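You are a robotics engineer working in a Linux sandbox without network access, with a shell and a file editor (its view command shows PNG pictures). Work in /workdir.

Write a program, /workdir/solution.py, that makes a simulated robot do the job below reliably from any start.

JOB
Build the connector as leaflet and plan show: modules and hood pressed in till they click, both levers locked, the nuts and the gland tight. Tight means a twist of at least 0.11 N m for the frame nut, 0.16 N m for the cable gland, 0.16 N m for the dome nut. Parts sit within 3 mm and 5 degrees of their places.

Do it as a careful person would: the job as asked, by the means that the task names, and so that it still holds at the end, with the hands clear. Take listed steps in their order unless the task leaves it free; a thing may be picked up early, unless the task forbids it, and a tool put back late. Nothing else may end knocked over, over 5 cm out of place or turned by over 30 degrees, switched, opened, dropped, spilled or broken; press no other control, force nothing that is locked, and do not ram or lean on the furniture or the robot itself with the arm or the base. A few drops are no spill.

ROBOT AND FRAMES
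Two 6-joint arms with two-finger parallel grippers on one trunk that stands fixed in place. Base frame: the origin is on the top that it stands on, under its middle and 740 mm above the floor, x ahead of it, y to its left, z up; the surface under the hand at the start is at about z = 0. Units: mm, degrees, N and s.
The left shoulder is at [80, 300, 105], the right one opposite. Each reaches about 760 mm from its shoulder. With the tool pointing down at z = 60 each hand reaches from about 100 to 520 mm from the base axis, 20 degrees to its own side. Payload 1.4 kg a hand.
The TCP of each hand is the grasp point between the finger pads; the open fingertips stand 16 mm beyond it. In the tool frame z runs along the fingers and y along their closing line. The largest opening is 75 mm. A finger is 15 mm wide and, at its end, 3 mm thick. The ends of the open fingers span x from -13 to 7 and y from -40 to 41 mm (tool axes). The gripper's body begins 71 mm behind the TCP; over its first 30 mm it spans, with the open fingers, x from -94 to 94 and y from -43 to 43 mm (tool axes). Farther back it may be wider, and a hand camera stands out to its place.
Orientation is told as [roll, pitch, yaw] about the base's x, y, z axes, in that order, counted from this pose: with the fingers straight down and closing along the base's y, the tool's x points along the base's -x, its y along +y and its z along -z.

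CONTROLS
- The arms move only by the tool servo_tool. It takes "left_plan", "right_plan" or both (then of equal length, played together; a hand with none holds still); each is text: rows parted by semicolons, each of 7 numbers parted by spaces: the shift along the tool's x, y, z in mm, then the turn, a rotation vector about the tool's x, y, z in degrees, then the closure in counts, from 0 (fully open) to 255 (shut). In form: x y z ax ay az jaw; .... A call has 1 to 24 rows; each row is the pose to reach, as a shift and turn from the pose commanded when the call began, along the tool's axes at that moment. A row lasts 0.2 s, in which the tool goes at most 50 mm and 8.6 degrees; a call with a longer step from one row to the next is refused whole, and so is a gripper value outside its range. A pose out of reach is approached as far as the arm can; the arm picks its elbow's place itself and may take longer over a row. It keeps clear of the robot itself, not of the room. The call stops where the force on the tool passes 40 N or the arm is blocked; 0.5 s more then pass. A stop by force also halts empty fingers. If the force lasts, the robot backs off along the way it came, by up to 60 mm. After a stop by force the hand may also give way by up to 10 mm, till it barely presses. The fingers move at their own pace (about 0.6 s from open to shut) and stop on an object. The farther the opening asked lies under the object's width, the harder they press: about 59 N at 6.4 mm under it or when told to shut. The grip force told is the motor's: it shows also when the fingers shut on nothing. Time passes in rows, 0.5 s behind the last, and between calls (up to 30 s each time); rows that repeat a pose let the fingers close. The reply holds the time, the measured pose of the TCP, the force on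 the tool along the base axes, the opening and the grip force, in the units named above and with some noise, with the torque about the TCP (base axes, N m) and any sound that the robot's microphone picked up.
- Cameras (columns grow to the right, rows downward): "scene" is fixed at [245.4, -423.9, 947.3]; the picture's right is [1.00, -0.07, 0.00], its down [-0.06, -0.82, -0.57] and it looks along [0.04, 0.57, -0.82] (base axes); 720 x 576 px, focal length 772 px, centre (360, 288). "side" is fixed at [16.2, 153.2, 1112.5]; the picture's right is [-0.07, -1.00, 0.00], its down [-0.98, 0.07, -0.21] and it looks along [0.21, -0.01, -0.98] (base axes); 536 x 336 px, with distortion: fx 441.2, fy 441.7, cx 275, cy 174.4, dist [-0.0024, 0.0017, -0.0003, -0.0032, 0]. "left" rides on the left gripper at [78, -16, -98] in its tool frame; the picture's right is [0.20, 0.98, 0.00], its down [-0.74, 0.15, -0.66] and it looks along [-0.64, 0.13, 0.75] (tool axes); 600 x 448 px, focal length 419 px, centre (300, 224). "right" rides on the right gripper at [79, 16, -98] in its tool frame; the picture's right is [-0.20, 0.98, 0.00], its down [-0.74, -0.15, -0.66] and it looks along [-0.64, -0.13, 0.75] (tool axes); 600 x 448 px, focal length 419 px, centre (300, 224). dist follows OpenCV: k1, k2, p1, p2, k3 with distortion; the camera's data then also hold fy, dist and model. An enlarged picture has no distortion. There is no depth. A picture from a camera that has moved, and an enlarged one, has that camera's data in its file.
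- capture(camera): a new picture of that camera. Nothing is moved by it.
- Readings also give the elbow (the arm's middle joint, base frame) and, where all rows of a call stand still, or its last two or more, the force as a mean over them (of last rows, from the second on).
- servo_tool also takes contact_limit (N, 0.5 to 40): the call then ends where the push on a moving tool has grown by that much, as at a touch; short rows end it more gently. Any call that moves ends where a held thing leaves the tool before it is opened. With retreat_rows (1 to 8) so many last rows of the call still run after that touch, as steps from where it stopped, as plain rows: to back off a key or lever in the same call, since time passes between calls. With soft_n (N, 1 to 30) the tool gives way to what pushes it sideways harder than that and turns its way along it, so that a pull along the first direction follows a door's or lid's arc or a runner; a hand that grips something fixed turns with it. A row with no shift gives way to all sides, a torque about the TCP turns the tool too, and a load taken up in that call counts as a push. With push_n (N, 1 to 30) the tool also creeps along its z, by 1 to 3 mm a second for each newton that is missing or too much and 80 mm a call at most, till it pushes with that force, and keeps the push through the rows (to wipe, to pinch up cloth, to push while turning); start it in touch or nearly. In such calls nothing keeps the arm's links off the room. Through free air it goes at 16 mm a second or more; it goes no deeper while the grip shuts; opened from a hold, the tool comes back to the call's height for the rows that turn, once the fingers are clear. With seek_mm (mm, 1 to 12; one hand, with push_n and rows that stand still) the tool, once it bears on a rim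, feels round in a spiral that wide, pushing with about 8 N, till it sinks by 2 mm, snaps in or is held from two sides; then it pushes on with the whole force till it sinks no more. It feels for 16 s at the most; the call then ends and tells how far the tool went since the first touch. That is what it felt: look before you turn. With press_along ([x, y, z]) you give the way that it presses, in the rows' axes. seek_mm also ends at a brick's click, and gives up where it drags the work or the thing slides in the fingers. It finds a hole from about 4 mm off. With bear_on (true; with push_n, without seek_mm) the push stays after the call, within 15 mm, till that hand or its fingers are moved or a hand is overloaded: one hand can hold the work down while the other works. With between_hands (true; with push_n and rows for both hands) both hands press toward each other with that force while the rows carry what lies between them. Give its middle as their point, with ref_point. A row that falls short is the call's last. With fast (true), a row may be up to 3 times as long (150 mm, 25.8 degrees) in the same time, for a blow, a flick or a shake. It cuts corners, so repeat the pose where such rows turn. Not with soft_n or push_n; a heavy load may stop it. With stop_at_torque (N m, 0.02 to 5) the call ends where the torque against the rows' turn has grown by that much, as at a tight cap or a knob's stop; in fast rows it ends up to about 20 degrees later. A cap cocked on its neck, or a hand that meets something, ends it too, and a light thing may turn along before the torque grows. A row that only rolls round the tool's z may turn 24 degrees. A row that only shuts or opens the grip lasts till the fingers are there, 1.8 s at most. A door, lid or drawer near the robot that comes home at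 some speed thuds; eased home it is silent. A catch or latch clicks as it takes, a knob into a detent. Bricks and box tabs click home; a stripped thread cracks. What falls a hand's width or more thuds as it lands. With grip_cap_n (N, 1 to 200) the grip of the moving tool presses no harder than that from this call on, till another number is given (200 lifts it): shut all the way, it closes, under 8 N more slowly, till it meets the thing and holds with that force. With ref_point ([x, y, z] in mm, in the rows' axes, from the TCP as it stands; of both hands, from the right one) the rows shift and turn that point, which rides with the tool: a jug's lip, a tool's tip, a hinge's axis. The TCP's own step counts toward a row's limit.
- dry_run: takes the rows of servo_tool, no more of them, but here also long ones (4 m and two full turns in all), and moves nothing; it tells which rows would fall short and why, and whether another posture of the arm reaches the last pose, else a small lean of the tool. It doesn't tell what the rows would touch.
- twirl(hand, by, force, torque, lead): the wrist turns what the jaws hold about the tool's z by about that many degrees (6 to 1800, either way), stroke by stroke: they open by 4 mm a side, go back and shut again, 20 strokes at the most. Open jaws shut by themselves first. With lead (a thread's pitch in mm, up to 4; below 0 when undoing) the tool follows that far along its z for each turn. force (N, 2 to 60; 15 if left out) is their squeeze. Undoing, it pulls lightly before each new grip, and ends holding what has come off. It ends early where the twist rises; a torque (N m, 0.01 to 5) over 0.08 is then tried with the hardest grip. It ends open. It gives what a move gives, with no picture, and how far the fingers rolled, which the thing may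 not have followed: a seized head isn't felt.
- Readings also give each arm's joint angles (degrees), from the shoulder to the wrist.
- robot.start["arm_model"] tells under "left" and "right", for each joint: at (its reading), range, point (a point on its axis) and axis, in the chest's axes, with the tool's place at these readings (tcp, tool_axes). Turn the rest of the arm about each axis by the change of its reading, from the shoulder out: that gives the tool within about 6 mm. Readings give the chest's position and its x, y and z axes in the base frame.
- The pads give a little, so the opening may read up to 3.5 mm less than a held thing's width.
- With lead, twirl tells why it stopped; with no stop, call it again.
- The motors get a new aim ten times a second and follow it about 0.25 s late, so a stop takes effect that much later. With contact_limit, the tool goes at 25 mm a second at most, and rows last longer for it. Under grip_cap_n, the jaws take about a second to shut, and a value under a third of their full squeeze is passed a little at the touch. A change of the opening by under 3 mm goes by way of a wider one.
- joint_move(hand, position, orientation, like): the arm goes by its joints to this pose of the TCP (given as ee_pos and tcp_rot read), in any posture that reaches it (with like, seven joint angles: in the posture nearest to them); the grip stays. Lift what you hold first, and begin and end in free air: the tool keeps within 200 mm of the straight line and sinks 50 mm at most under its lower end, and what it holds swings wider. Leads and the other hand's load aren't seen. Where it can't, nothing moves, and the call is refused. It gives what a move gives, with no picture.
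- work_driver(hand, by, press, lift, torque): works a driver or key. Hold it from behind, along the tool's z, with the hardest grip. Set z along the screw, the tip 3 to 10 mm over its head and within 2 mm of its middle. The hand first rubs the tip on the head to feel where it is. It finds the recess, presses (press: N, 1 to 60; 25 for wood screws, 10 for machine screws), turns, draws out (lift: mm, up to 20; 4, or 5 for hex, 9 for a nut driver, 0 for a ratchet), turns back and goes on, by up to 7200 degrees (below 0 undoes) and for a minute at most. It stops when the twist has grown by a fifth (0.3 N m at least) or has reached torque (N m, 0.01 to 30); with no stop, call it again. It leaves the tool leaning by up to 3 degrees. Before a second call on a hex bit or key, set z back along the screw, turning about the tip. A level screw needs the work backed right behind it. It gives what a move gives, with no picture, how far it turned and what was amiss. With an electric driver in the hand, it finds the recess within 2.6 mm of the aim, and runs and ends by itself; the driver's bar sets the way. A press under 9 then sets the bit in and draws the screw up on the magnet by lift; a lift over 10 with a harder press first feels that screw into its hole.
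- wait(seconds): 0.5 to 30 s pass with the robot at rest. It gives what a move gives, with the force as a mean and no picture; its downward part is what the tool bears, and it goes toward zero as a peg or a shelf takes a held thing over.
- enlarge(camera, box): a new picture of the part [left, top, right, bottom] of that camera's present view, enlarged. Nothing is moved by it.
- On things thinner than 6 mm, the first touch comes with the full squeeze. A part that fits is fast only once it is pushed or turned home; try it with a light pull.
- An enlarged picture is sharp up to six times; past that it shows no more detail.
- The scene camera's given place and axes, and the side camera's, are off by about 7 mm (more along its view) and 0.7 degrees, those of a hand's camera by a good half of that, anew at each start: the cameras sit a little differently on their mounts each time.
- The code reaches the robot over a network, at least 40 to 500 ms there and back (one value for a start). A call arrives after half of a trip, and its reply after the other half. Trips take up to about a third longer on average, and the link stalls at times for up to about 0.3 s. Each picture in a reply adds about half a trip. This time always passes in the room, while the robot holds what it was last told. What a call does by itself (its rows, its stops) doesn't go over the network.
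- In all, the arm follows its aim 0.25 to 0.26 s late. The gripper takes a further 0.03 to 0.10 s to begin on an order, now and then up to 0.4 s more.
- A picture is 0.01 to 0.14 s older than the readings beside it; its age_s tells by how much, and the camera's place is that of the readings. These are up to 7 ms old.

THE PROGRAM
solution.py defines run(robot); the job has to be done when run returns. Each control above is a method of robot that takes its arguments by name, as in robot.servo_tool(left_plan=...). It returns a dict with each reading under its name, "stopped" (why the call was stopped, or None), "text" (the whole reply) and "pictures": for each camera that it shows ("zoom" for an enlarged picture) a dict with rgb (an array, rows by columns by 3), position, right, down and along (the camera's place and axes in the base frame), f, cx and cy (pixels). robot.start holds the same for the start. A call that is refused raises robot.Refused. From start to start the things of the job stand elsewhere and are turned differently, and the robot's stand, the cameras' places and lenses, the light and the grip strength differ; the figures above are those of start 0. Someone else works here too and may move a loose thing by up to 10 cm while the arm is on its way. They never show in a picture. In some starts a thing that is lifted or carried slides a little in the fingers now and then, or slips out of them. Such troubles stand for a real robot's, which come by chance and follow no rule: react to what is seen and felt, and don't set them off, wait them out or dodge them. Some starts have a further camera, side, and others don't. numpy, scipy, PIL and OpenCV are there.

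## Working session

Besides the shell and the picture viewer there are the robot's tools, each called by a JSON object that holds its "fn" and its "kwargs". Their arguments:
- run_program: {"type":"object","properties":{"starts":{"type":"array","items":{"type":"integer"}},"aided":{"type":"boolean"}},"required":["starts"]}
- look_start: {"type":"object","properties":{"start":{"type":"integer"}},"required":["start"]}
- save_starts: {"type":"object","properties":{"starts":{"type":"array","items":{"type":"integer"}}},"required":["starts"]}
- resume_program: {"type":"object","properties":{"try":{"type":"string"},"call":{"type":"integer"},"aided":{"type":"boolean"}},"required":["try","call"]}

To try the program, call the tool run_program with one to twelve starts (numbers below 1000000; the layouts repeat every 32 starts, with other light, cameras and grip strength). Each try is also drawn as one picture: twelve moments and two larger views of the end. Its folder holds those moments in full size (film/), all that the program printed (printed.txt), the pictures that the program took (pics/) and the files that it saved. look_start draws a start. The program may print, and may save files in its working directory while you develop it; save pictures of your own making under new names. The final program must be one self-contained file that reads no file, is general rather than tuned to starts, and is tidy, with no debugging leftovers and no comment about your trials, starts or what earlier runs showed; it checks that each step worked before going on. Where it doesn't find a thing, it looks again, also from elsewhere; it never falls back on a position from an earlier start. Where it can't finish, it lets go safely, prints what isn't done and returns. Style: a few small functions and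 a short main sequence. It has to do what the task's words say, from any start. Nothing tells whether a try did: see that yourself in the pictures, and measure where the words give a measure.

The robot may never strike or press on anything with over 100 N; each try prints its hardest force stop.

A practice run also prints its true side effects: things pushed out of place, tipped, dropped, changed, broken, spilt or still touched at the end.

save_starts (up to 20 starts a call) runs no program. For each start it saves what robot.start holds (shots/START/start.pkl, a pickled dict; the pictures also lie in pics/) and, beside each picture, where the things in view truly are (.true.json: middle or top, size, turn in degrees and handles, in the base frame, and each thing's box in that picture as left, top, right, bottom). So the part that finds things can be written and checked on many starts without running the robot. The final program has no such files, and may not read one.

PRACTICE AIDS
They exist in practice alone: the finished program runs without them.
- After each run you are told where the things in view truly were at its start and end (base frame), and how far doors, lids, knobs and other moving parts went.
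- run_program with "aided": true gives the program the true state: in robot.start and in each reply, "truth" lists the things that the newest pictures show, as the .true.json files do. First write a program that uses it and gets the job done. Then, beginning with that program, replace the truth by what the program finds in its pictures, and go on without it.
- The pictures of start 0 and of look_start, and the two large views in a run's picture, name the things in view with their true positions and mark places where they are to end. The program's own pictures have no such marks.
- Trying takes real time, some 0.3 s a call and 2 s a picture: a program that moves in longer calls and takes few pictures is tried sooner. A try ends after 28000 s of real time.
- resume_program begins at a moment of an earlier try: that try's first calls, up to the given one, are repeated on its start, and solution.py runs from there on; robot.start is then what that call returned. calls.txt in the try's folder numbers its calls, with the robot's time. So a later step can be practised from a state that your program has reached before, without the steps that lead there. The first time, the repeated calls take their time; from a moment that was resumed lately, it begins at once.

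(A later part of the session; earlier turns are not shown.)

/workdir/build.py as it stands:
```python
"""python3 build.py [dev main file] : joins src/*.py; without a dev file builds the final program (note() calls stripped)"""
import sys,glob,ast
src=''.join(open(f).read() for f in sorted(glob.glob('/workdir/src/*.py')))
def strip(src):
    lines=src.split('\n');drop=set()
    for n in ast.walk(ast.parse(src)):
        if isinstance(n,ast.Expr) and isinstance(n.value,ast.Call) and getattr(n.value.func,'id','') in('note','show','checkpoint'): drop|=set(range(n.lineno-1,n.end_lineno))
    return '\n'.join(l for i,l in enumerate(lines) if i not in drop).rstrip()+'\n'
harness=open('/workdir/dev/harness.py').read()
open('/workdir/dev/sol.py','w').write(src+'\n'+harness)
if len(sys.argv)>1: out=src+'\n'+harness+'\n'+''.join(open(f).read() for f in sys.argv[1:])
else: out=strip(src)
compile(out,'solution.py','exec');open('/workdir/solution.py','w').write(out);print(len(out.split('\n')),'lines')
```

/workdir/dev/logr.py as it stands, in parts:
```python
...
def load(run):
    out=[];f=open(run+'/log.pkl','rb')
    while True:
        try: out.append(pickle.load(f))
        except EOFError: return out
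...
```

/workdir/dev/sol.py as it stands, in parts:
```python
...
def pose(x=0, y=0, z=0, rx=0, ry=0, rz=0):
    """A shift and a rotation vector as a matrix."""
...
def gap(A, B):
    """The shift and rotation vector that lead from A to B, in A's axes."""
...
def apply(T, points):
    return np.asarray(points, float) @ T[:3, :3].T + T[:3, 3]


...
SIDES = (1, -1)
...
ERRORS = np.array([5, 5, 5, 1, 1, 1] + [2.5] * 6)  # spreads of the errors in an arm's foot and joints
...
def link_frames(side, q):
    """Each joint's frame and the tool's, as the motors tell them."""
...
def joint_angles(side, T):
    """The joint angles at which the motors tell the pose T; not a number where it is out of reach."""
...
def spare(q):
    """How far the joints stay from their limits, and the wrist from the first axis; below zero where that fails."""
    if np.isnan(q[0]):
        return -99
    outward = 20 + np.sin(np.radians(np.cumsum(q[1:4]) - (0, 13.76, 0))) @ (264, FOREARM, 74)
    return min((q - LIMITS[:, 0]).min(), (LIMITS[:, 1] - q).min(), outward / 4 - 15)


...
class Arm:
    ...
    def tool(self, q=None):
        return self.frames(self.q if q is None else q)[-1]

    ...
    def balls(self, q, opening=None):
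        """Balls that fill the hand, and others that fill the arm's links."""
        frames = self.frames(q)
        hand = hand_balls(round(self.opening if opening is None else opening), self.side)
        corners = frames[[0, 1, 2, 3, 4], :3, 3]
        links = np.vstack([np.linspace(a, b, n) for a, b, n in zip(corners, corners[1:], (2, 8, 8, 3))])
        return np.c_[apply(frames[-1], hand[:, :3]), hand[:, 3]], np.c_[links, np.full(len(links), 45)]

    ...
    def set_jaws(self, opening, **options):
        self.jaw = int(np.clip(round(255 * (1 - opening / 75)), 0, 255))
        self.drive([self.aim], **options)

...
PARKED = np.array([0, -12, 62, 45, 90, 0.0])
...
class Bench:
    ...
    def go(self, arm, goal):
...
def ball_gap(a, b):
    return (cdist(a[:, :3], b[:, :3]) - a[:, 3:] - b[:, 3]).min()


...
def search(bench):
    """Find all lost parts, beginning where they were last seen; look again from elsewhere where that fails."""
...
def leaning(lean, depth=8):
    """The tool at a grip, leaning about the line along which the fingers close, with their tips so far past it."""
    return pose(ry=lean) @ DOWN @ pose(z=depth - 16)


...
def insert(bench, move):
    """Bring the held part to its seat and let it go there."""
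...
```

{"fn": "run_program", "kwargs": {"starts": [5], "aided": true}}

```text
start 5: the program ran to its end; ended at 12 s after 12 calls; force stops 0; side effects: none; picture: runs/046_start5/film.png
truly, at the start (base frame, mm): module frame middle [410.0, 402.0, 11.0], turned -175.0 degrees; sealing bung middle [407.0, -292.0, 20.0], turned 56.0 degrees; frame nut middle [217.0, 235.0, 13.0], turned 15.0 degrees; frame nut middle [464.0, 283.0, 13.0], turned 128.0 degrees; power module middle [406.0, -139.0, 18.0], turned -97.0 degrees; air module middle [187.0, -228.0, 18.0], turned 148.0 degrees; signal module middle [342.0, -315.0, 18.0], turned -99.0 degrees; signal module middle [404.0, 37.0, 18.0], turned 159.0 degrees; air module middle [434.0, -370.0, 18.0], turned 22.0 degrees; power module middle [133.0, -47.0, 18.0], turned -11.0 degrees; connector hood middle [335.0, 212.0, 33.0], turned -159.0 degrees; cable gland middle [390.0, -26.0, 16.0], turned 84.0 degrees; dome nut middle [357.0, -215.0, 11.0], turned -93.0 degrees; module plan middle [567.0, -249.0, 89.0], turned -93.0 degrees; module holder middle [263.0, -265.0, 9.0], turned -90.0 degrees; right locking lever middle [283.0, -99.0, 41.0], turned to 35.0 degrees (shut 0.0, open 35.0)
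truly, at the end (base frame, mm): module frame middle [410.0, 402.0, 11.0], turned -175.0 degrees; sealing bung middle [407.0, -292.0, 20.0], turned 56.0 degrees; frame nut middle [217.0, 235.0, 13.0], turned 15.0 degrees; frame nut middle [464.0, 283.0, 13.0], turned 128.0 degrees; power module middle [406.0, -139.0, 18.0], turned -97.0 degrees; signal module middle [342.0, -315.0, 18.0], turned -99.0 degrees; signal module middle [404.0, 37.0, 18.0], turned 159.0 degrees; air module middle [434.0, -370.0, 18.0], turned 22.0 degrees; power module middle [133.0, -47.0, 18.0], turned -11.0 degrees; connector hood middle [335.0, 212.0, 33.0], turned -159.0 degrees; cable gland middle [390.0, -26.0, 16.0], turned 84.0 degrees; dome nut middle [357.0, -215.0, 11.0], turned -93.0 degrees; right locking lever middle [283.0, -99.0, 41.0], turned to 35.0 degrees (shut 0.0, open 35.0); left locking lever middle [283.0, 79.0, 41.0], turned to 35.0 degrees (shut 0.0, open 35.0); module holder middle [263.0, -265.0, 9.0], turned -90.0 degrees; leaflet middle [603.0, 119.0, 133.0], turned -90.0 degrees
truly, parts that move: right locking lever turns from 0 (shut) to 35 (open) degrees: 35 at the start, 35 to 35 on the way, 35 at the end; left locking lever turns from 0 (shut) to 35 (open) degrees: 35 at the start, 35 to 35 on the way, 35 at the end
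drive 13 {} [408.9 300.4 498.4] [1.70 -0.60 2.20] 75.10 {}
drive 13 {} [411.1 -299.8 500.1] [0.70 -1.40 3.70] 75.00 {}
drive 15 {} [218.3 -25.6 121.5] [1.80 1.90 2.60] 75.00 {}
drive 1 {} [218.1 -26.3 121.2] [0.80 -0.10 0.20] 39.80 {}
[123.6, 1.1, 146, 73.8, 122.3, -51] right hand would fall short: row 15, 16, 17, 18, 19, 20, 21, 22, 23, 24 (row 15: the arm would meet the robot's body; short by 9.0 mm and 7.0 degrees; no clear posture reaches the last pose from here; it does with the tool turned by [-7.0, 8.0, -10.0] degrees about the base axes) 0.24000191688537598
one row: right hand would fall short: row 1 (row 1: the arm would meet the robot's body; short by 57.0 mm and 40.0 degrees; no clear posture reaches the last pose from here; it does with the tool turned by [-7.0, 8.0, -10.0] degrees about the base axes)
[60, 5, 160, 60, 90, 0] right hand would fall short: row 14, 15, 16, 17, 18, 19, 20, 21, 22, 23, 24 (row 14: the arm would meet the robot's body; short by 4.0 mm and 1.0 degrees; no clear posture reaches the last pose from here) 0.25403475761413574
one row: right hand would fall short: row 1 (row 1: the arm would meet the robot's body; short by 162.0 mm and 26.0 degrees; no clear posture reaches the last pose from here)
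[60, 0, 150, 85, 90, 0] right hand would fall short: row 14, 15, 16, 17, 18, 19, 20, 21, 22, 23, 24 (row 14: the arm would meet the robot's body; short by 8.0 mm and 2.0 degrees; no clear posture reaches the last pose from here) 0.23439669609069824
one row: right hand would fall short: row 1 (row 1: the arm would meet the robot's body; short by 106.0 mm and 22.0 degrees; no clear posture reaches the last pose from here)
[130, 20, 120, 60, 90, 0] right hand would fall short: row 10, 11, 12, 13, 14, 15, 16, 17, 18, 19, 20, 21, 22, 23, 24 (row 10: the arm would meet the robot's body; short by 13.0 mm and 3.0 degrees; another posture of the arm reaches the last pose) 0.3086085319519043
one row: right hand would fall short: row 1 (row 1: the arm would meet the robot's body; short by 170.0 mm and 39.0 degrees; another posture of the arm reaches the last pose)
```

```bash
cd /workdir; cat > dev/m_x.py <<'E'
def run(robot):
    rng=np.random.default_rng(1)
    bench=Bench(robot);out=[]
    for arm in bench.arms: bench.go(arm,PARKED)
    for arm,count in ((bench.arms[1],1100),(bench.arms[0],500)):
        bench.go(arm,np.array([40,5,85,60,90,0.]))
        arm.set_jaws(40)
        o=link_frames(arm.side,arm.aim)[-1];foot=np.array([60,300*arm.side,0]);k=0
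        while k<count:
            az=rng.uniform(-60,135)*-arm.side;r=rng.uniform(60,200);z=rng.choice([rng.uniform(12,40),rng.uniform(12,160)])
            way=pose(rz=az)[:3,0]
            T=pose(*foot+r*way+(0,0,z),rz=rng.uniform(0,360))@leaning(rng.uniform(-57,57))
            if rng.random()<.3: T=T@pose(rx=rng.uniform(-25,25))
            Q=np.array([joint_angles(arm.side,pose(*d*way)@T) for d in np.linspace(162,0,19)])
            ok=np.array([spare(q)>-3 for q in Q])
            if not ok[:6].all(): continue
            Q=Q[:19 if ok.all() else ok.argmin()]
            hand,links=arm.balls(Q[-1],40)
            if ball_gap(hand,links[:9])>45: continue
            path=np.vstack([np.linspace(arm.aim,Q[0],6)[1:-1],Q])
            rows=';'.join(' '.join(f'{v:.3f}' for v in gap(o,link_frames(arm.side,q)[-1]))+f' {arm.jaw}' for q in path)
            try: text=robot.dry_run(**{arm.name+'_plan':rows})['text']
            except robot.Refused as e: text='REFUSED '+str(e)
            out.append((arm.side,path,text));k+=1
        bench.go(arm,PARKED)
    pickle.dump(out,open('self.pkl','wb'));print(len(out))
E
python3 build.py dev/m_x.py
```

```text
1958 lines
```

{"fn": "run_program", "kwargs": {"starts": [5]}}

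```text
start 5: the program ran to its end; ended at 227 s after 1608 calls; force stops 0; side effects: none; picture: runs/047_start5/film.png
truly, at the start (base frame, mm): module frame middle [410.0, 402.0, 11.0], turned -175.0 degrees; sealing bung middle [407.0, -292.0, 20.0], turned 56.0 degrees; frame nut middle [217.0, 235.0, 13.0], turned 15.0 degrees; frame nut middle [464.0, 283.0, 13.0], turned 128.0 degrees; power module middle [406.0, -139.0, 18.0], turned -97.0 degrees; air module middle [187.0, -228.0, 18.0], turned 148.0 degrees; signal module middle [342.0, -315.0, 18.0], turned -99.0 degrees; signal module middle [404.0, 37.0, 18.0], turned 159.0 degrees; air module middle [434.0, -370.0, 18.0], turned 22.0 degrees; power module middle [133.0, -47.0, 18.0], turned -11.0 degrees; connector hood middle [335.0, 212.0, 33.0], turned -159.0 degrees; cable gland middle [390.0, -26.0, 16.0], turned 84.0 degrees; dome nut middle [357.0, -215.0, 11.0], turned -93.0 degrees; module plan middle [567.0, -249.0, 89.0], turned -93.0 degrees; module holder middle [263.0, -265.0, 9.0], turned -90.0 degrees; right locking lever middle [283.0, -99.0, 41.0], turned to 35.0 degrees (shut 0.0, open 35.0)
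truly, at the end (base frame, mm): module frame middle [410.0, 402.0, 11.0], turned -175.0 degrees; sealing bung middle [407.0, -292.0, 20.0], turned 56.0 degrees; frame nut middle [217.0, 235.0, 13.0], turned 15.0 degrees; frame nut middle [464.0, 283.0, 13.0], turned 128.0 degrees; power module middle [406.0, -139.0, 18.0], turned -97.0 degrees; signal module middle [342.0, -315.0, 18.0], turned -99.0 degrees; signal module middle [404.0, 37.0, 18.0], turned 159.0 degrees; air module middle [434.0, -370.0, 18.0], turned 22.0 degrees; power module middle [133.0, -47.0, 18.0], turned -11.0 degrees; connector hood middle [335.0, 212.0, 33.0], turned -159.0 degrees; cable gland middle [390.0, -26.0, 16.0], turned 84.0 degrees; dome nut middle [357.0, -215.0, 11.0], turned -93.0 degrees
truly, parts that move: right locking lever turns from 0 (shut) to 35 (open) degrees: 35 at the start, 35 to 35 on the way, 35 at the end; left locking lever turns from 0 (shut) to 35 (open) degrees: 35 at the start, 35 to 35 on the way, 35 at the end
drive 13 {} [409.3 300.3 497.5] [0.80 -0.90 -1.70] 75.10 {}
drive 13 {} [410.9 -301.4 501.0] [1.40 0.50 6.00] 75.00 {}
drive 12 {} [342.9 -61.9 199.2] [-4.00 -2.90 -2.60] 75.00 {}
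drive 1 {} [342.7 -61.3 198.9] [1.00 0.00 0.40] 39.80 {}
drive 12 {} [411.2 -299.9 501.7] [-1.40 1.00 -6.20] 39.80 {}
drive 12 {} [343.8 63.2 200.0] [0.10 -0.80 1.80] 75.10 {}
drive 1 {} [343.3 63.2 198.7] [0.50 1.10 -0.20] 40.10 {}
drive 12 {} [409.1 298.0 500.2] [-2.20 -2.00 -6.70] 40.10 {}
1600
```

```bash
cd /workdir; cat > dev/t_self.py <<'E'
import sys,re;sys.path.insert(0,'/workdir/dev')
from sol import *
from collections import Counter
D=pickle.load(open('/workdir/runs/047_start5/self.pkl','rb'))
B=[];F=[];C=Counter()
for side,path,text in D:
    m=re.search(r'\(row (\d+): ([^;(]*).*?short by ([\d.]+) mm',text)
    if not m: C[text[:40]]+=1;F+=[(side,path[-1])];continue
    k=int(m[1]);C[m[2],k>5]+=1
    if k>5 and 'body' in m[2]:
        B.append((side,path[k-2],path[k-1],float(m[3])))
if __name__=='__main__':
    print(C);print(Counter(b[3] for b in B))
    A=type('A',(Arm,),dict(__init__=lambda s,side:s.__dict__.update(side=side,errors=0*ERRORS)))
    arms={s:A(s) for s in SIDES};rows=[]
    for side,a,b,s in B:
        hand,links=arms[side].balls((a+b)/2,40);G=cdist(hand[:,:3],links[:9,:3])-hand[:,3:]-45
        i,j=np.unravel_index(G.argmin(),G.shape);T=arms[side].tool((a+b)/2)
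        rows.append((side,G.min(),j,*apply(inv(T),hand[i,:3]),*hand[i,:3]-(60,300*side,0),((a+b)/2)[0],((a+b)/2)[2]))
    R=np.array(rows);print(np.percentile(R[:,1],[0,5,25,50,75,95,100]))
    print(R[np.argsort(R[:,1])][::len(R)//70].round())
    g=np.array([ball_gap(h,l[:9]) for h,l in (arms[s].balls(q,40) for s,q in F)]);print(len(F),np.percentile(g,[0,1,5,25,50]))
E
python3 dev/t_self.py
```

```text
Counter({("the arm would meet the robot's body", True): 592, 'every row is in reach': 472, ("the arm would meet the robot's body", False): 375, ('joint 4 at its end ', True): 72, ('joint 6 at its end ', False): 50, ('joint 6 at its end ', True): 24, ('joint 4 at its end ', False): 15})
Counter({7.0: 95, 6.0: 76, 5.0: 69, 9.0: 63, 4.0: 61, 11.0: 56, 3.0: 53, 10.0: 50, 8.0: 46, 12.0: 23})
[-22.32 -12.98  -7.43  -2.59   8.17  52.72 158.65]
[[  -1.  -22.    4.   80.   16. -104.   77.   11.  168.   12.  134.]
 [  -1.  -16.    4.   80.   16. -104.   -4.   39.  175.   23.  139.]
 [  -1.  -15.    4.   80.   16. -104.   53.  -52.  165.  -51.  133.]
 [  -1.  -14.    3.   80.   16. -104.   66.   -2.  155.  -35.  139.]
 [  -1.  -13.    3.   80.   16. -104.   75.  -36.  151.  -18.  134.]
 [  -1.  -12.    1.    6.   57.  -66.   48.  -20.  110.  -10.  147.]
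 [   1.  -11.    1.  -24.  -57.  -66.   53.    0.  103.  -11.  148.]
 [   1.  -11.    1.    6.  -57.  -66.   43.  -27.   92.   41.  149.]
 [   1.  -11.    1.    8.   31.  -84.   62.   28.  100.  -16.  154.]
 [  -1.  -10.    1.    8.   31.  -84.   68.    4.   98.    2.  158.]
 [  -1.  -10.    1.    6.  -57.  -66.   49.   19.   93.   25.  150.]
 [  -1.   -9.    1.   80.   16. -104.   35.   68.  108.   31.  146.]
 [  -1.   -9.    1.   80.   16. -104.    6.   72.  133.   68.  141.]
 [   1.   -9.    1.  -24.  -57.  -66.   56.    1.  103.    7.  149.]
 [   1.   -9.    0.  -34.  -57.  -66.   35.    6.   58.   35.  160.]
 [   1.   -8.    1.   80.  -16. -104.   59.   29.   71.   14.  156.]
 [  -1.   -8.    1.  -24.  -57.  -66.   51.   -8.  124.  -20.  145.]
 [  -1.   -8.    1.  -94.   57.  -66.   57.    5.  106.    1.  146.]
 [   1.   -8.    1.  -24.  -57.  -66.   49.   27.  100.  -46.  148.]
 [  -1.   -7.    3.   80.   16. -104.   55.   49.  141.   58.  137.]
 [  -1.   -7.    1.    6.  -57.  -66.   32.   48.  102.   61.  147.]
 [   1.   -7.    1.   80.  -16. -104.   63.   49.  123.  -27.  139.]
 [   1.   -6.    4.   80.  -16. -104.   40.   27.  186.   59.  136.]
 [   1.   -6.    1.    8.   31.  -84.   64.  -30.   92.   33.  156.]
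 [   1.   -6.    1.  -84.  -57.  -66.   58.    2.  110.  -14.  144.]
 [   1.   -6.    1.   80.  -16. -104.   53.  -10.  160.    7.  137.]
 [  -1.   -5.    1.    6.  -57.  -66.   32.   45.   87.   59.  150.]
 [  -1.   -5.    1.  -64.   57.  -66.   55.    4.   90.   24.  151.]
 [  -1.   -5.    1.  -24.   57.  -66.   40.  -45.  110.  -52.  147.]
 [  -1.   -5.    1.   80.   16. -104.   -7.  -70.  128.  -41.  146.]
 [  -1.   -4.    1.   80.   16. -104.   80.   18.   83.    8.  151.]
 [   1.   -4.    1.   80.  -16. -104.   60.   58.  123.  -39.  139.]
 [  -1.   -4.    1.  -24.   57.  -66.   52.   27.   93.   16.  150.]
 [  -1.   -4.    1.   80.   16. -104.   85.    1.  121.    3.  140.]
 [  -1.   -3.    1.   80.   16. -104.   84.   13.   98.   -8.  148.]
 [  -1.   -3.    1.  -44.    0. -145.   54.   84.  100.   66.  165.]
 [   1.   -3.    3.   80.  -16. -104.   35.   54.  162.    3.  143.]
 [  -1.   -3.    0.   80.   16. -104.   62.   -2.   37.  -22.  168.]
 [  -1.   -2.    1.    6.   57.  -66.   53.   17.  129.   18.  140.]
 [   1.   -2.    1.   80.  -16. -104.   83.   11.  129.   -6.  136.]
 [   1.   -2.    1.   80.  -16. -104.   71.   45.  129.  -33.  141.]
 [   1.   -1.    1.   80.  -16. -104.   78.   26.   77.  -28.  153.]
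 [   1.   -1.    1.  -94.   57.  -66.   44.   34.  131.  -39.  139.]
 [   1.   -1.    1.   80.  -16. -104.   75.  -37.   80.   10.  149.]
 [  -1.   -0.    1.   80.   16. -104.   87.    4.  124.    1.  141.]
 [  -1.   -0.    1.   80.   16. -104.   53.   69.  120.   70.  139.]
 [   1.    0.    1.   80.  -16. -104.   41.   73.   74.  -58.  157.]
 [  -1.    1.    1.   80.   16. -104.   41.  -78.   91.  -44.  150.]
 [   1.    1.    1.   80.  -16. -104.   52.  -74.  111.   41.  141.]
 [  -1.    2.    1.   80.   16. -104.   38.  -83.   96.  -63.  151.]
 [  -1.    3.    1.  -44.    0. -115.   72.  -73.   86.  -65.  160.]
 [   1.    3.    1.    8.   31.  -84.   56.  -47.   78.   67.  156.]
 [   1.    4.    1.   80.  -16. -104.   93.    6.  100.   -8.  145.]
 [  -1.    5.    1.   80.   16. -104.   76.   54.   91.   50.  147.]
 [   1.    6.    1.   80.  -16. -104.   82.   28.   71.  -38.  156.]
 [  -1.    7.    1.   80.   16. -104.   80.   -7.  137.  -60.  145.]
 [   1.   10.    1.  -74.   57.  -66.   38.  -63.  108.   75.  145.]
 [  -1.   11.    1.    6.  -57.  -66.   37.   61.  124.   79.  140.]
 [   1.   14.    1.  -44.   -0. -145.    3. -106.  149.   98.  158.]
 [  -1.   15.    1.  -82.  -31.  -84.   62.   70.   94.   58.  156.]
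 [  -1.   17.    1.    8.   31.  -84.   66.   60.   97.   85.  155.]
 [   1.   18.    1.   80.  -16. -104.   64.   67.   59.  -20.  156.]
 [  -1.   22.    1.  -64.   57.  -66.  -17.   83.  112.   82.  143.]
 [   1.   25.    1.    6.  -57.  -66.   -1.  -89.  109.  102.  140.]
 [  -1.   26.    1.    6.   57.  -66.    2.   90.  103.   76.  142.]
 [  -1.   30.    1.   80.   16. -104.   67.   73.   44.   39.  166.]
 [  -1.   36.    1.   -4.  -57.  -66.   16.   90.   73.  107.  150.]
 [  -1.   38.    1.    6.  -57.  -66.   20.  -94.   75.  -97.  136.]
 [   1.   42.    1.    8.  -31.  -84.   75.  -83.   79.   90.  155.]
 [  -1.   45.    1.   80.   16. -104.   32. -120.   60.  -51.  152.]
 [   1.   52.    4.   80.  -16. -104.   92. -129.  143.   87.  134.]
 [  -1.   55.    1.   80.   16. -104.   -4. -126.   39.  -81.  155.]
 [  -1.   72.    1.    6.  -57.  -66.   17.  134.  114.   98.  130.]
 [   1.  129.    7.   80.  -16. -104.  -32. -281.  139.   87.   84.]]
472 [-16.27 -12.19  -5.81   4.53  18.47]
```

```bash
cd /workdir; cat > dev/t_self2.py <<'E'
from t_self import *
from scipy.optimize import least_squares
def bq(side,a,b,s):
    d=norm(gap(link_frames(side,a)[-1],link_frames(side,b)[-1])[:3]);return b+(a-b)*np.clip((s-2.5)/9,0,1)
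def fr(side,q):
    f=np.array(link_frames(side,q));M=np.diag([1,side,1,1.]);return M@f@M   # mirrored to left
FB=np.array([fr(b[0],bq(*b)) for b in B]);FF=np.array([fr(s,q) for s,q in F]+[fr(s,p[4]) for s,p,t in D if re.search(r'\(row (\d+)',t) and int(re.search(r'\(row (\d+)',t)[1])>5][::3])
def seg(P,a,b):
    d=b-a;t=np.clip(((P-a)*d).sum(-1)/(d*d).sum(-1),0,1);return norm(P-a-t[...,None]*d,axis=-1)
H0=np.array([(80,-16,-104,25),(0,45,-70,12),(0,-45,-70,12),(-80,45,-70,12),(-80,-45,-70,12),(-44,0,-130,38),(0,20,0,8),(0,-20,0,8),(40,-10,-95,15),(-44,0,-170,38)],float)
def dist(x,Fs,parts=False):
    H=x[:H0.size].reshape(-1,4);y=x[H0.size:]
    P=np.einsum('nij,kj->nki',Fs[:,6,:3,:3],H[:,:3])+Fs[:,6,None,:3,3]
    loc=lambda k,p:(Fs[:,k,:3,:3]@np.array(p,float)+Fs[:,k,:3,3])[:,None]
    G=np.stack([seg(P,np.array([60,300,0.]),np.array([60,300,y[0]]))-y[1],
       seg(P,loc(1,(y[2],0,y[3])),loc(1,(y[4],0,264)))-y[5],
       seg(P,loc(0,(y[6],-y[7],y[8])),loc(0,(y[6],y[7],y[8])))-y[9],
       seg(P,np.array([y[10],0,0.]),np.array([y[11],0,400.]))-y[12],
       seg(P,np.array([60,300-y[13],0.]),np.array([60,300+y[13],0.]))-y[14]],-1)-H[:,3,None]
    G=G.reshape(len(G),-1)
    return (G.min(1),G.argmin(1)) if parts else G.min(1)
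x0=np.r_[H0.ravel(),60,42,0,0,0,40,20,15,41,35,0,-40,45,80,15]
def res(x): return np.r_[dist(x,FB),np.minimum(dist(x,FF),0),(x-x0)/12]
x=least_squares(res,x0,loss='soft_l1',f_scale=2).x
np.set_printoptions(precision=0);print(x[:H0.size].reshape(-1,4),x[H0.size:])
d,k=dist(x,FB,True);print(np.percentile(d,[0,1,5,25,50,75,95,99,100]),np.percentile(dist(x,FF),[0,1,5]));print(Counter(k//5),Counter(k%5))
for i in np.argsort(-d)[:12]: print(round(d[i]),k[i]//5,k[i]%5,FB[i,6,:3,3],FB[i,6,:3,2]*10,apply(FB[i,6],(80,-16,-104)),bq(*B[i]))
E
cd dev; time python3 t_self2.py
```

```text
[[ 104.  -20.  -96.    7.]
 [   0.   38.  -44.   11.]
 [  -9.  -12.  -37.   36.]
 [ -68.   27.  -46.   21.]
 [ -82.  -16.  -42.   31.]
 [ -52.    4. -113.   44.]
 [  -5.   18.   -1.   18.]
 [ -13.  -11.  -16.   32.]
 [  43.  -11.  -92.   -1.]
 [ -34.   -7. -216.   51.]] [  60.   47.  -29.  -10.  -70.   65.  -12.   37.   25.   46.   15. -161.   43.   74.   50.]
[-27. -13.  -7.  -2.   0.   2.   8.  14.  26.] [-14.  -7.   2.]
Counter({np.int64(0): 253, np.int64(1): 72, np.int64(2): 62, np.int64(4): 53, np.int64(7): 52, np.int64(6): 44, np.int64(3): 28, np.int64(5): 13, np.int64(9): 11, np.int64(8): 4}) Counter({np.int64(1): 371, np.int64(4): 185, np.int64(3): 20, np.int64(2): 15, np.int64(0): 1})
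26 9 3 [201.  81.  39.] [ 7. -0. -7.] [178.  99. 168.] [ 93.   2. 146.  31. 138. -91.]
18 6 4 [ 81. 166.  69.] [ -1.   0. -10.] [ 16. 151. 183.] [ 57. -22. 137.  70.  84.  56.]
18 1 4 [161. 172.  21.] [ 8.  1. -6.] [ 33. 139.  18.] [ 92. -18. 153.  58. 143. 106.]
17 9 3 [194. 172.  25.] [ 6.  4. -7.] [156. 185. 151.] [ 87.  14. 138.  55. 130. -39.]
16 9 3 [180. 101.  29.] [ 6.  1. -8.] [178. 117. 160.] [ 93.   7. 136.  49. 125. -70.]
14 7 4 [119. 190.  47.] [-4.  0. -9.] [184. 266. 132.] [ 54. -10. 135.  72.  71. -66.]
14 1 4 [117. 144.  28.] [ 8. -1. -6.] [-15. 148.  33.] [107. -19. 149.  59. 140. 102.]
13 0 4 [157.  94.  43.] [ 5. -6. -6.] [ 48. 169.  52.] [ 70. -49. 165.  15. 104.  28.]
13 0 4 [244. 283.  51.] [ 7.  2. -7.] [123. 233.  67.] [ 22. -53. 158.  36. 116.  28.]
12 6 4 [ 81. 169.  58.] [ -1.   0. -10.] [ 12. 184. 170.] [ 64. -19. 137.  66.  86.  39.]
12 9 3 [124. 116.  62.] [ 7.  1. -7.] [ -8. 110.  70.] [ 98.  -5. 131.  71. 137.  94.]
12 3 1 [225. 290. 129.] [ 5. -5. -7.] [229. 309. 260.] [-56. -35. 145.  79.  49.  78.]
real	0m34.426s
user	0m41.261s
sys	0m0.144s
```

```bash
cd /workdir; cat dev/t_ld.py | head -30; cat dev/t_seat.py | head -40; nproc; for r in runs/04[1-5]*; do grep -h -E " (part|load) " $r/dbg.txt; done | awk '{k=$2" "$3; s=($4 ~ /^[0-9]/)?$4:$5; n[k]++; a[k]=a[k]" "s} END{for(k in n) print k,n[k],a[k]}' | sort | python3 -c "
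import sys,numpy as np
for l in sys.stdin:
    w=l.split();print(w[:3],np.percentile(list(map(float,w[3:])),[0,5,15,50,90]).round(2))"
```

```text
import sys;sys.path.insert(0,'/workdir/dev')
from sol import *
import re,collections
S=collections.defaultdict(list)
for run in sys.argv[1:]:
    b=offline(run,'00');txt=open(f'/workdir/runs/{run}/dbg.txt').read()
    L={(int(m[0]),m[1]):(m[2],float(m[3])) for m in re.findall(r'#(\d+) (load|seated) ([a-z ]+) (\d\.\d+)',txt)}
    for d in saved_views(run):
        if (d['n'],d['name']) not in L: continue
        name,share=L[d['n'],d['name']];k=KINDS[name];v=as_view(d);v.arm=[a for a in b.arms if a.name==d['hand']][0];T=d['poses'][0]
        if d['name']=='load':
            v.hiders=Shape().plus(finger_shape(round(d['opening']+1)),v.tool)
            F=T@about(k.middle,(180,0,0));F,s2,_=v.fit(k.shape,F,leeway([1.5]*6),(8,6,4,3,2,2));fl=likeness(v,colours(v),k,F,s2)
        else: v.hiders=Shape().plus(BASE,b.base.pose);fl=0
        l=likeness(v,colours(v),k,T,share);S[d['name'],name].append((round(l,2),round(fl/max(l,.01),2)))
for k in sorted(S): a=np.array(sorted(S[k]));print(k,len(a),a[:5,0],'med',np.median(a[:,0]),'flip ratio',np.sort(a[:,1])[[0,-2,-1]])
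"""factors of the likeness in all saved part/load/seated views"""
import sys,re,glob;sys.path.insert(0,'/workdir/dev')
from sol import *
from multiprocessing import Pool
cv2.setNumThreads(1)
def one(run):
    try: txt=open(f'/workdir/runs/{run}/dbg.txt').read();b=offline(run,'00')
    except Exception: return []
    L={(int(m[1]),m[2]):(m[3],float(m[4])) for m in re.finditer(r'#(\d+) (part|load|seated) ([a-z ]+?) (\d\S+)',txt)};out=[]
    for d in saved_views(run):
        if (d['n'],d['name']) not in L: continue
        k,s=L[d['n'],d['name']];K=KINDS[k];v=as_view(d);v.arm=[a for a in b.arms if a.name==d['hand']][0];T=d['poses'][0]
        shown=v.cover(K.shape,T,1)&v.free
        if not shown.any(): continue
        u,w,l=shades(v);core=v.cover(K.shape,T)&v.free
        out.append((run,d['n'],d['name'],k,s,colours(v)[K.colour][shown].mean(),np.median(u[core])-v.arm.table[0],np.median(w[core])-v.arm.table[1]))
    return out
if __name__=='__main__':
    runs=[p.split('/')[-2] for p in sorted(glob.glob('/workdir/runs/04[1-9]*/views.pkl')+glob.glob('/workdir/runs/0[5-9]*/views.pkl'))]
    R=sum(Pool(2).map(one,runs,1),[]);pickle.dump(R,open('/tmp/seat.pkl','wb'))
    for w in('part','load','seated'):
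        for k in KINDS:
            S=[r for r in R if r[2]==w and r[3]==k];s=np.array([r[4:6] for r in S]);e=s[:,0]/np.minimum(1,.2+s[:,1]/.6)
            print(w,k,len(S),'score',np.sort(s[:,0])[:4],'colour',np.sort(s[:,1])[:4],'%.2f'%np.median(s[:,1]),'edges',np.sort(e)[:4])
    for r in R:
        if r[0]=='045_start69' and 'nut' in r[3]: print('%s %d %s %s %.2f col %.2f u %.2f v %.2f'%r)
2
['load', 'air', '57'] [0.55 0.62 0.67 0.88 0.99]
['load', 'bung', '16'] [0.68 0.69 0.71 0.79 0.92]
['load', 'dome', '14'] [0.58 0.58 0.67 0.76 0.79]
['load', 'frame', '150'] [0.29 0.45 0.56 0.61 0.69]
['load', 'gland', '14'] [0.52 0.53 0.57 0.6  0.67]
['load', 'hood', '16'] [0.29 0.3  0.32 0.58 0.65]
['load', 'power', '53'] [0.65 0.7  0.77 0.93 1.04]
['load', 'signal', '60'] [0.36 0.48 0.56 0.68 0.77]
['part', 'air', '40'] [0.28 0.4  0.69 0.92 1.04]
['part', 'bung', '10'] [0.59 0.61 0.67 0.76 0.89]
['part', 'dome', '8'] [0.01 0.2  0.56 0.71 0.77]
['part', 'frame', '72'] [0.36 0.49 0.54 0.69 0.85]
['part', 'gland', '7'] [0.57 0.6  0.67 0.74 0.81]
['part', 'hood', '9'] [0.56 0.56 0.57 0.68 0.77]
['part', 'power', '31'] [0.57 0.63 0.8  0.96 1.06]
['part', 'signal', '48'] [0.29 0.38 0.59 0.78 1.07]grep: runs/044_start5/dbg.txt: No such file or directory
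```

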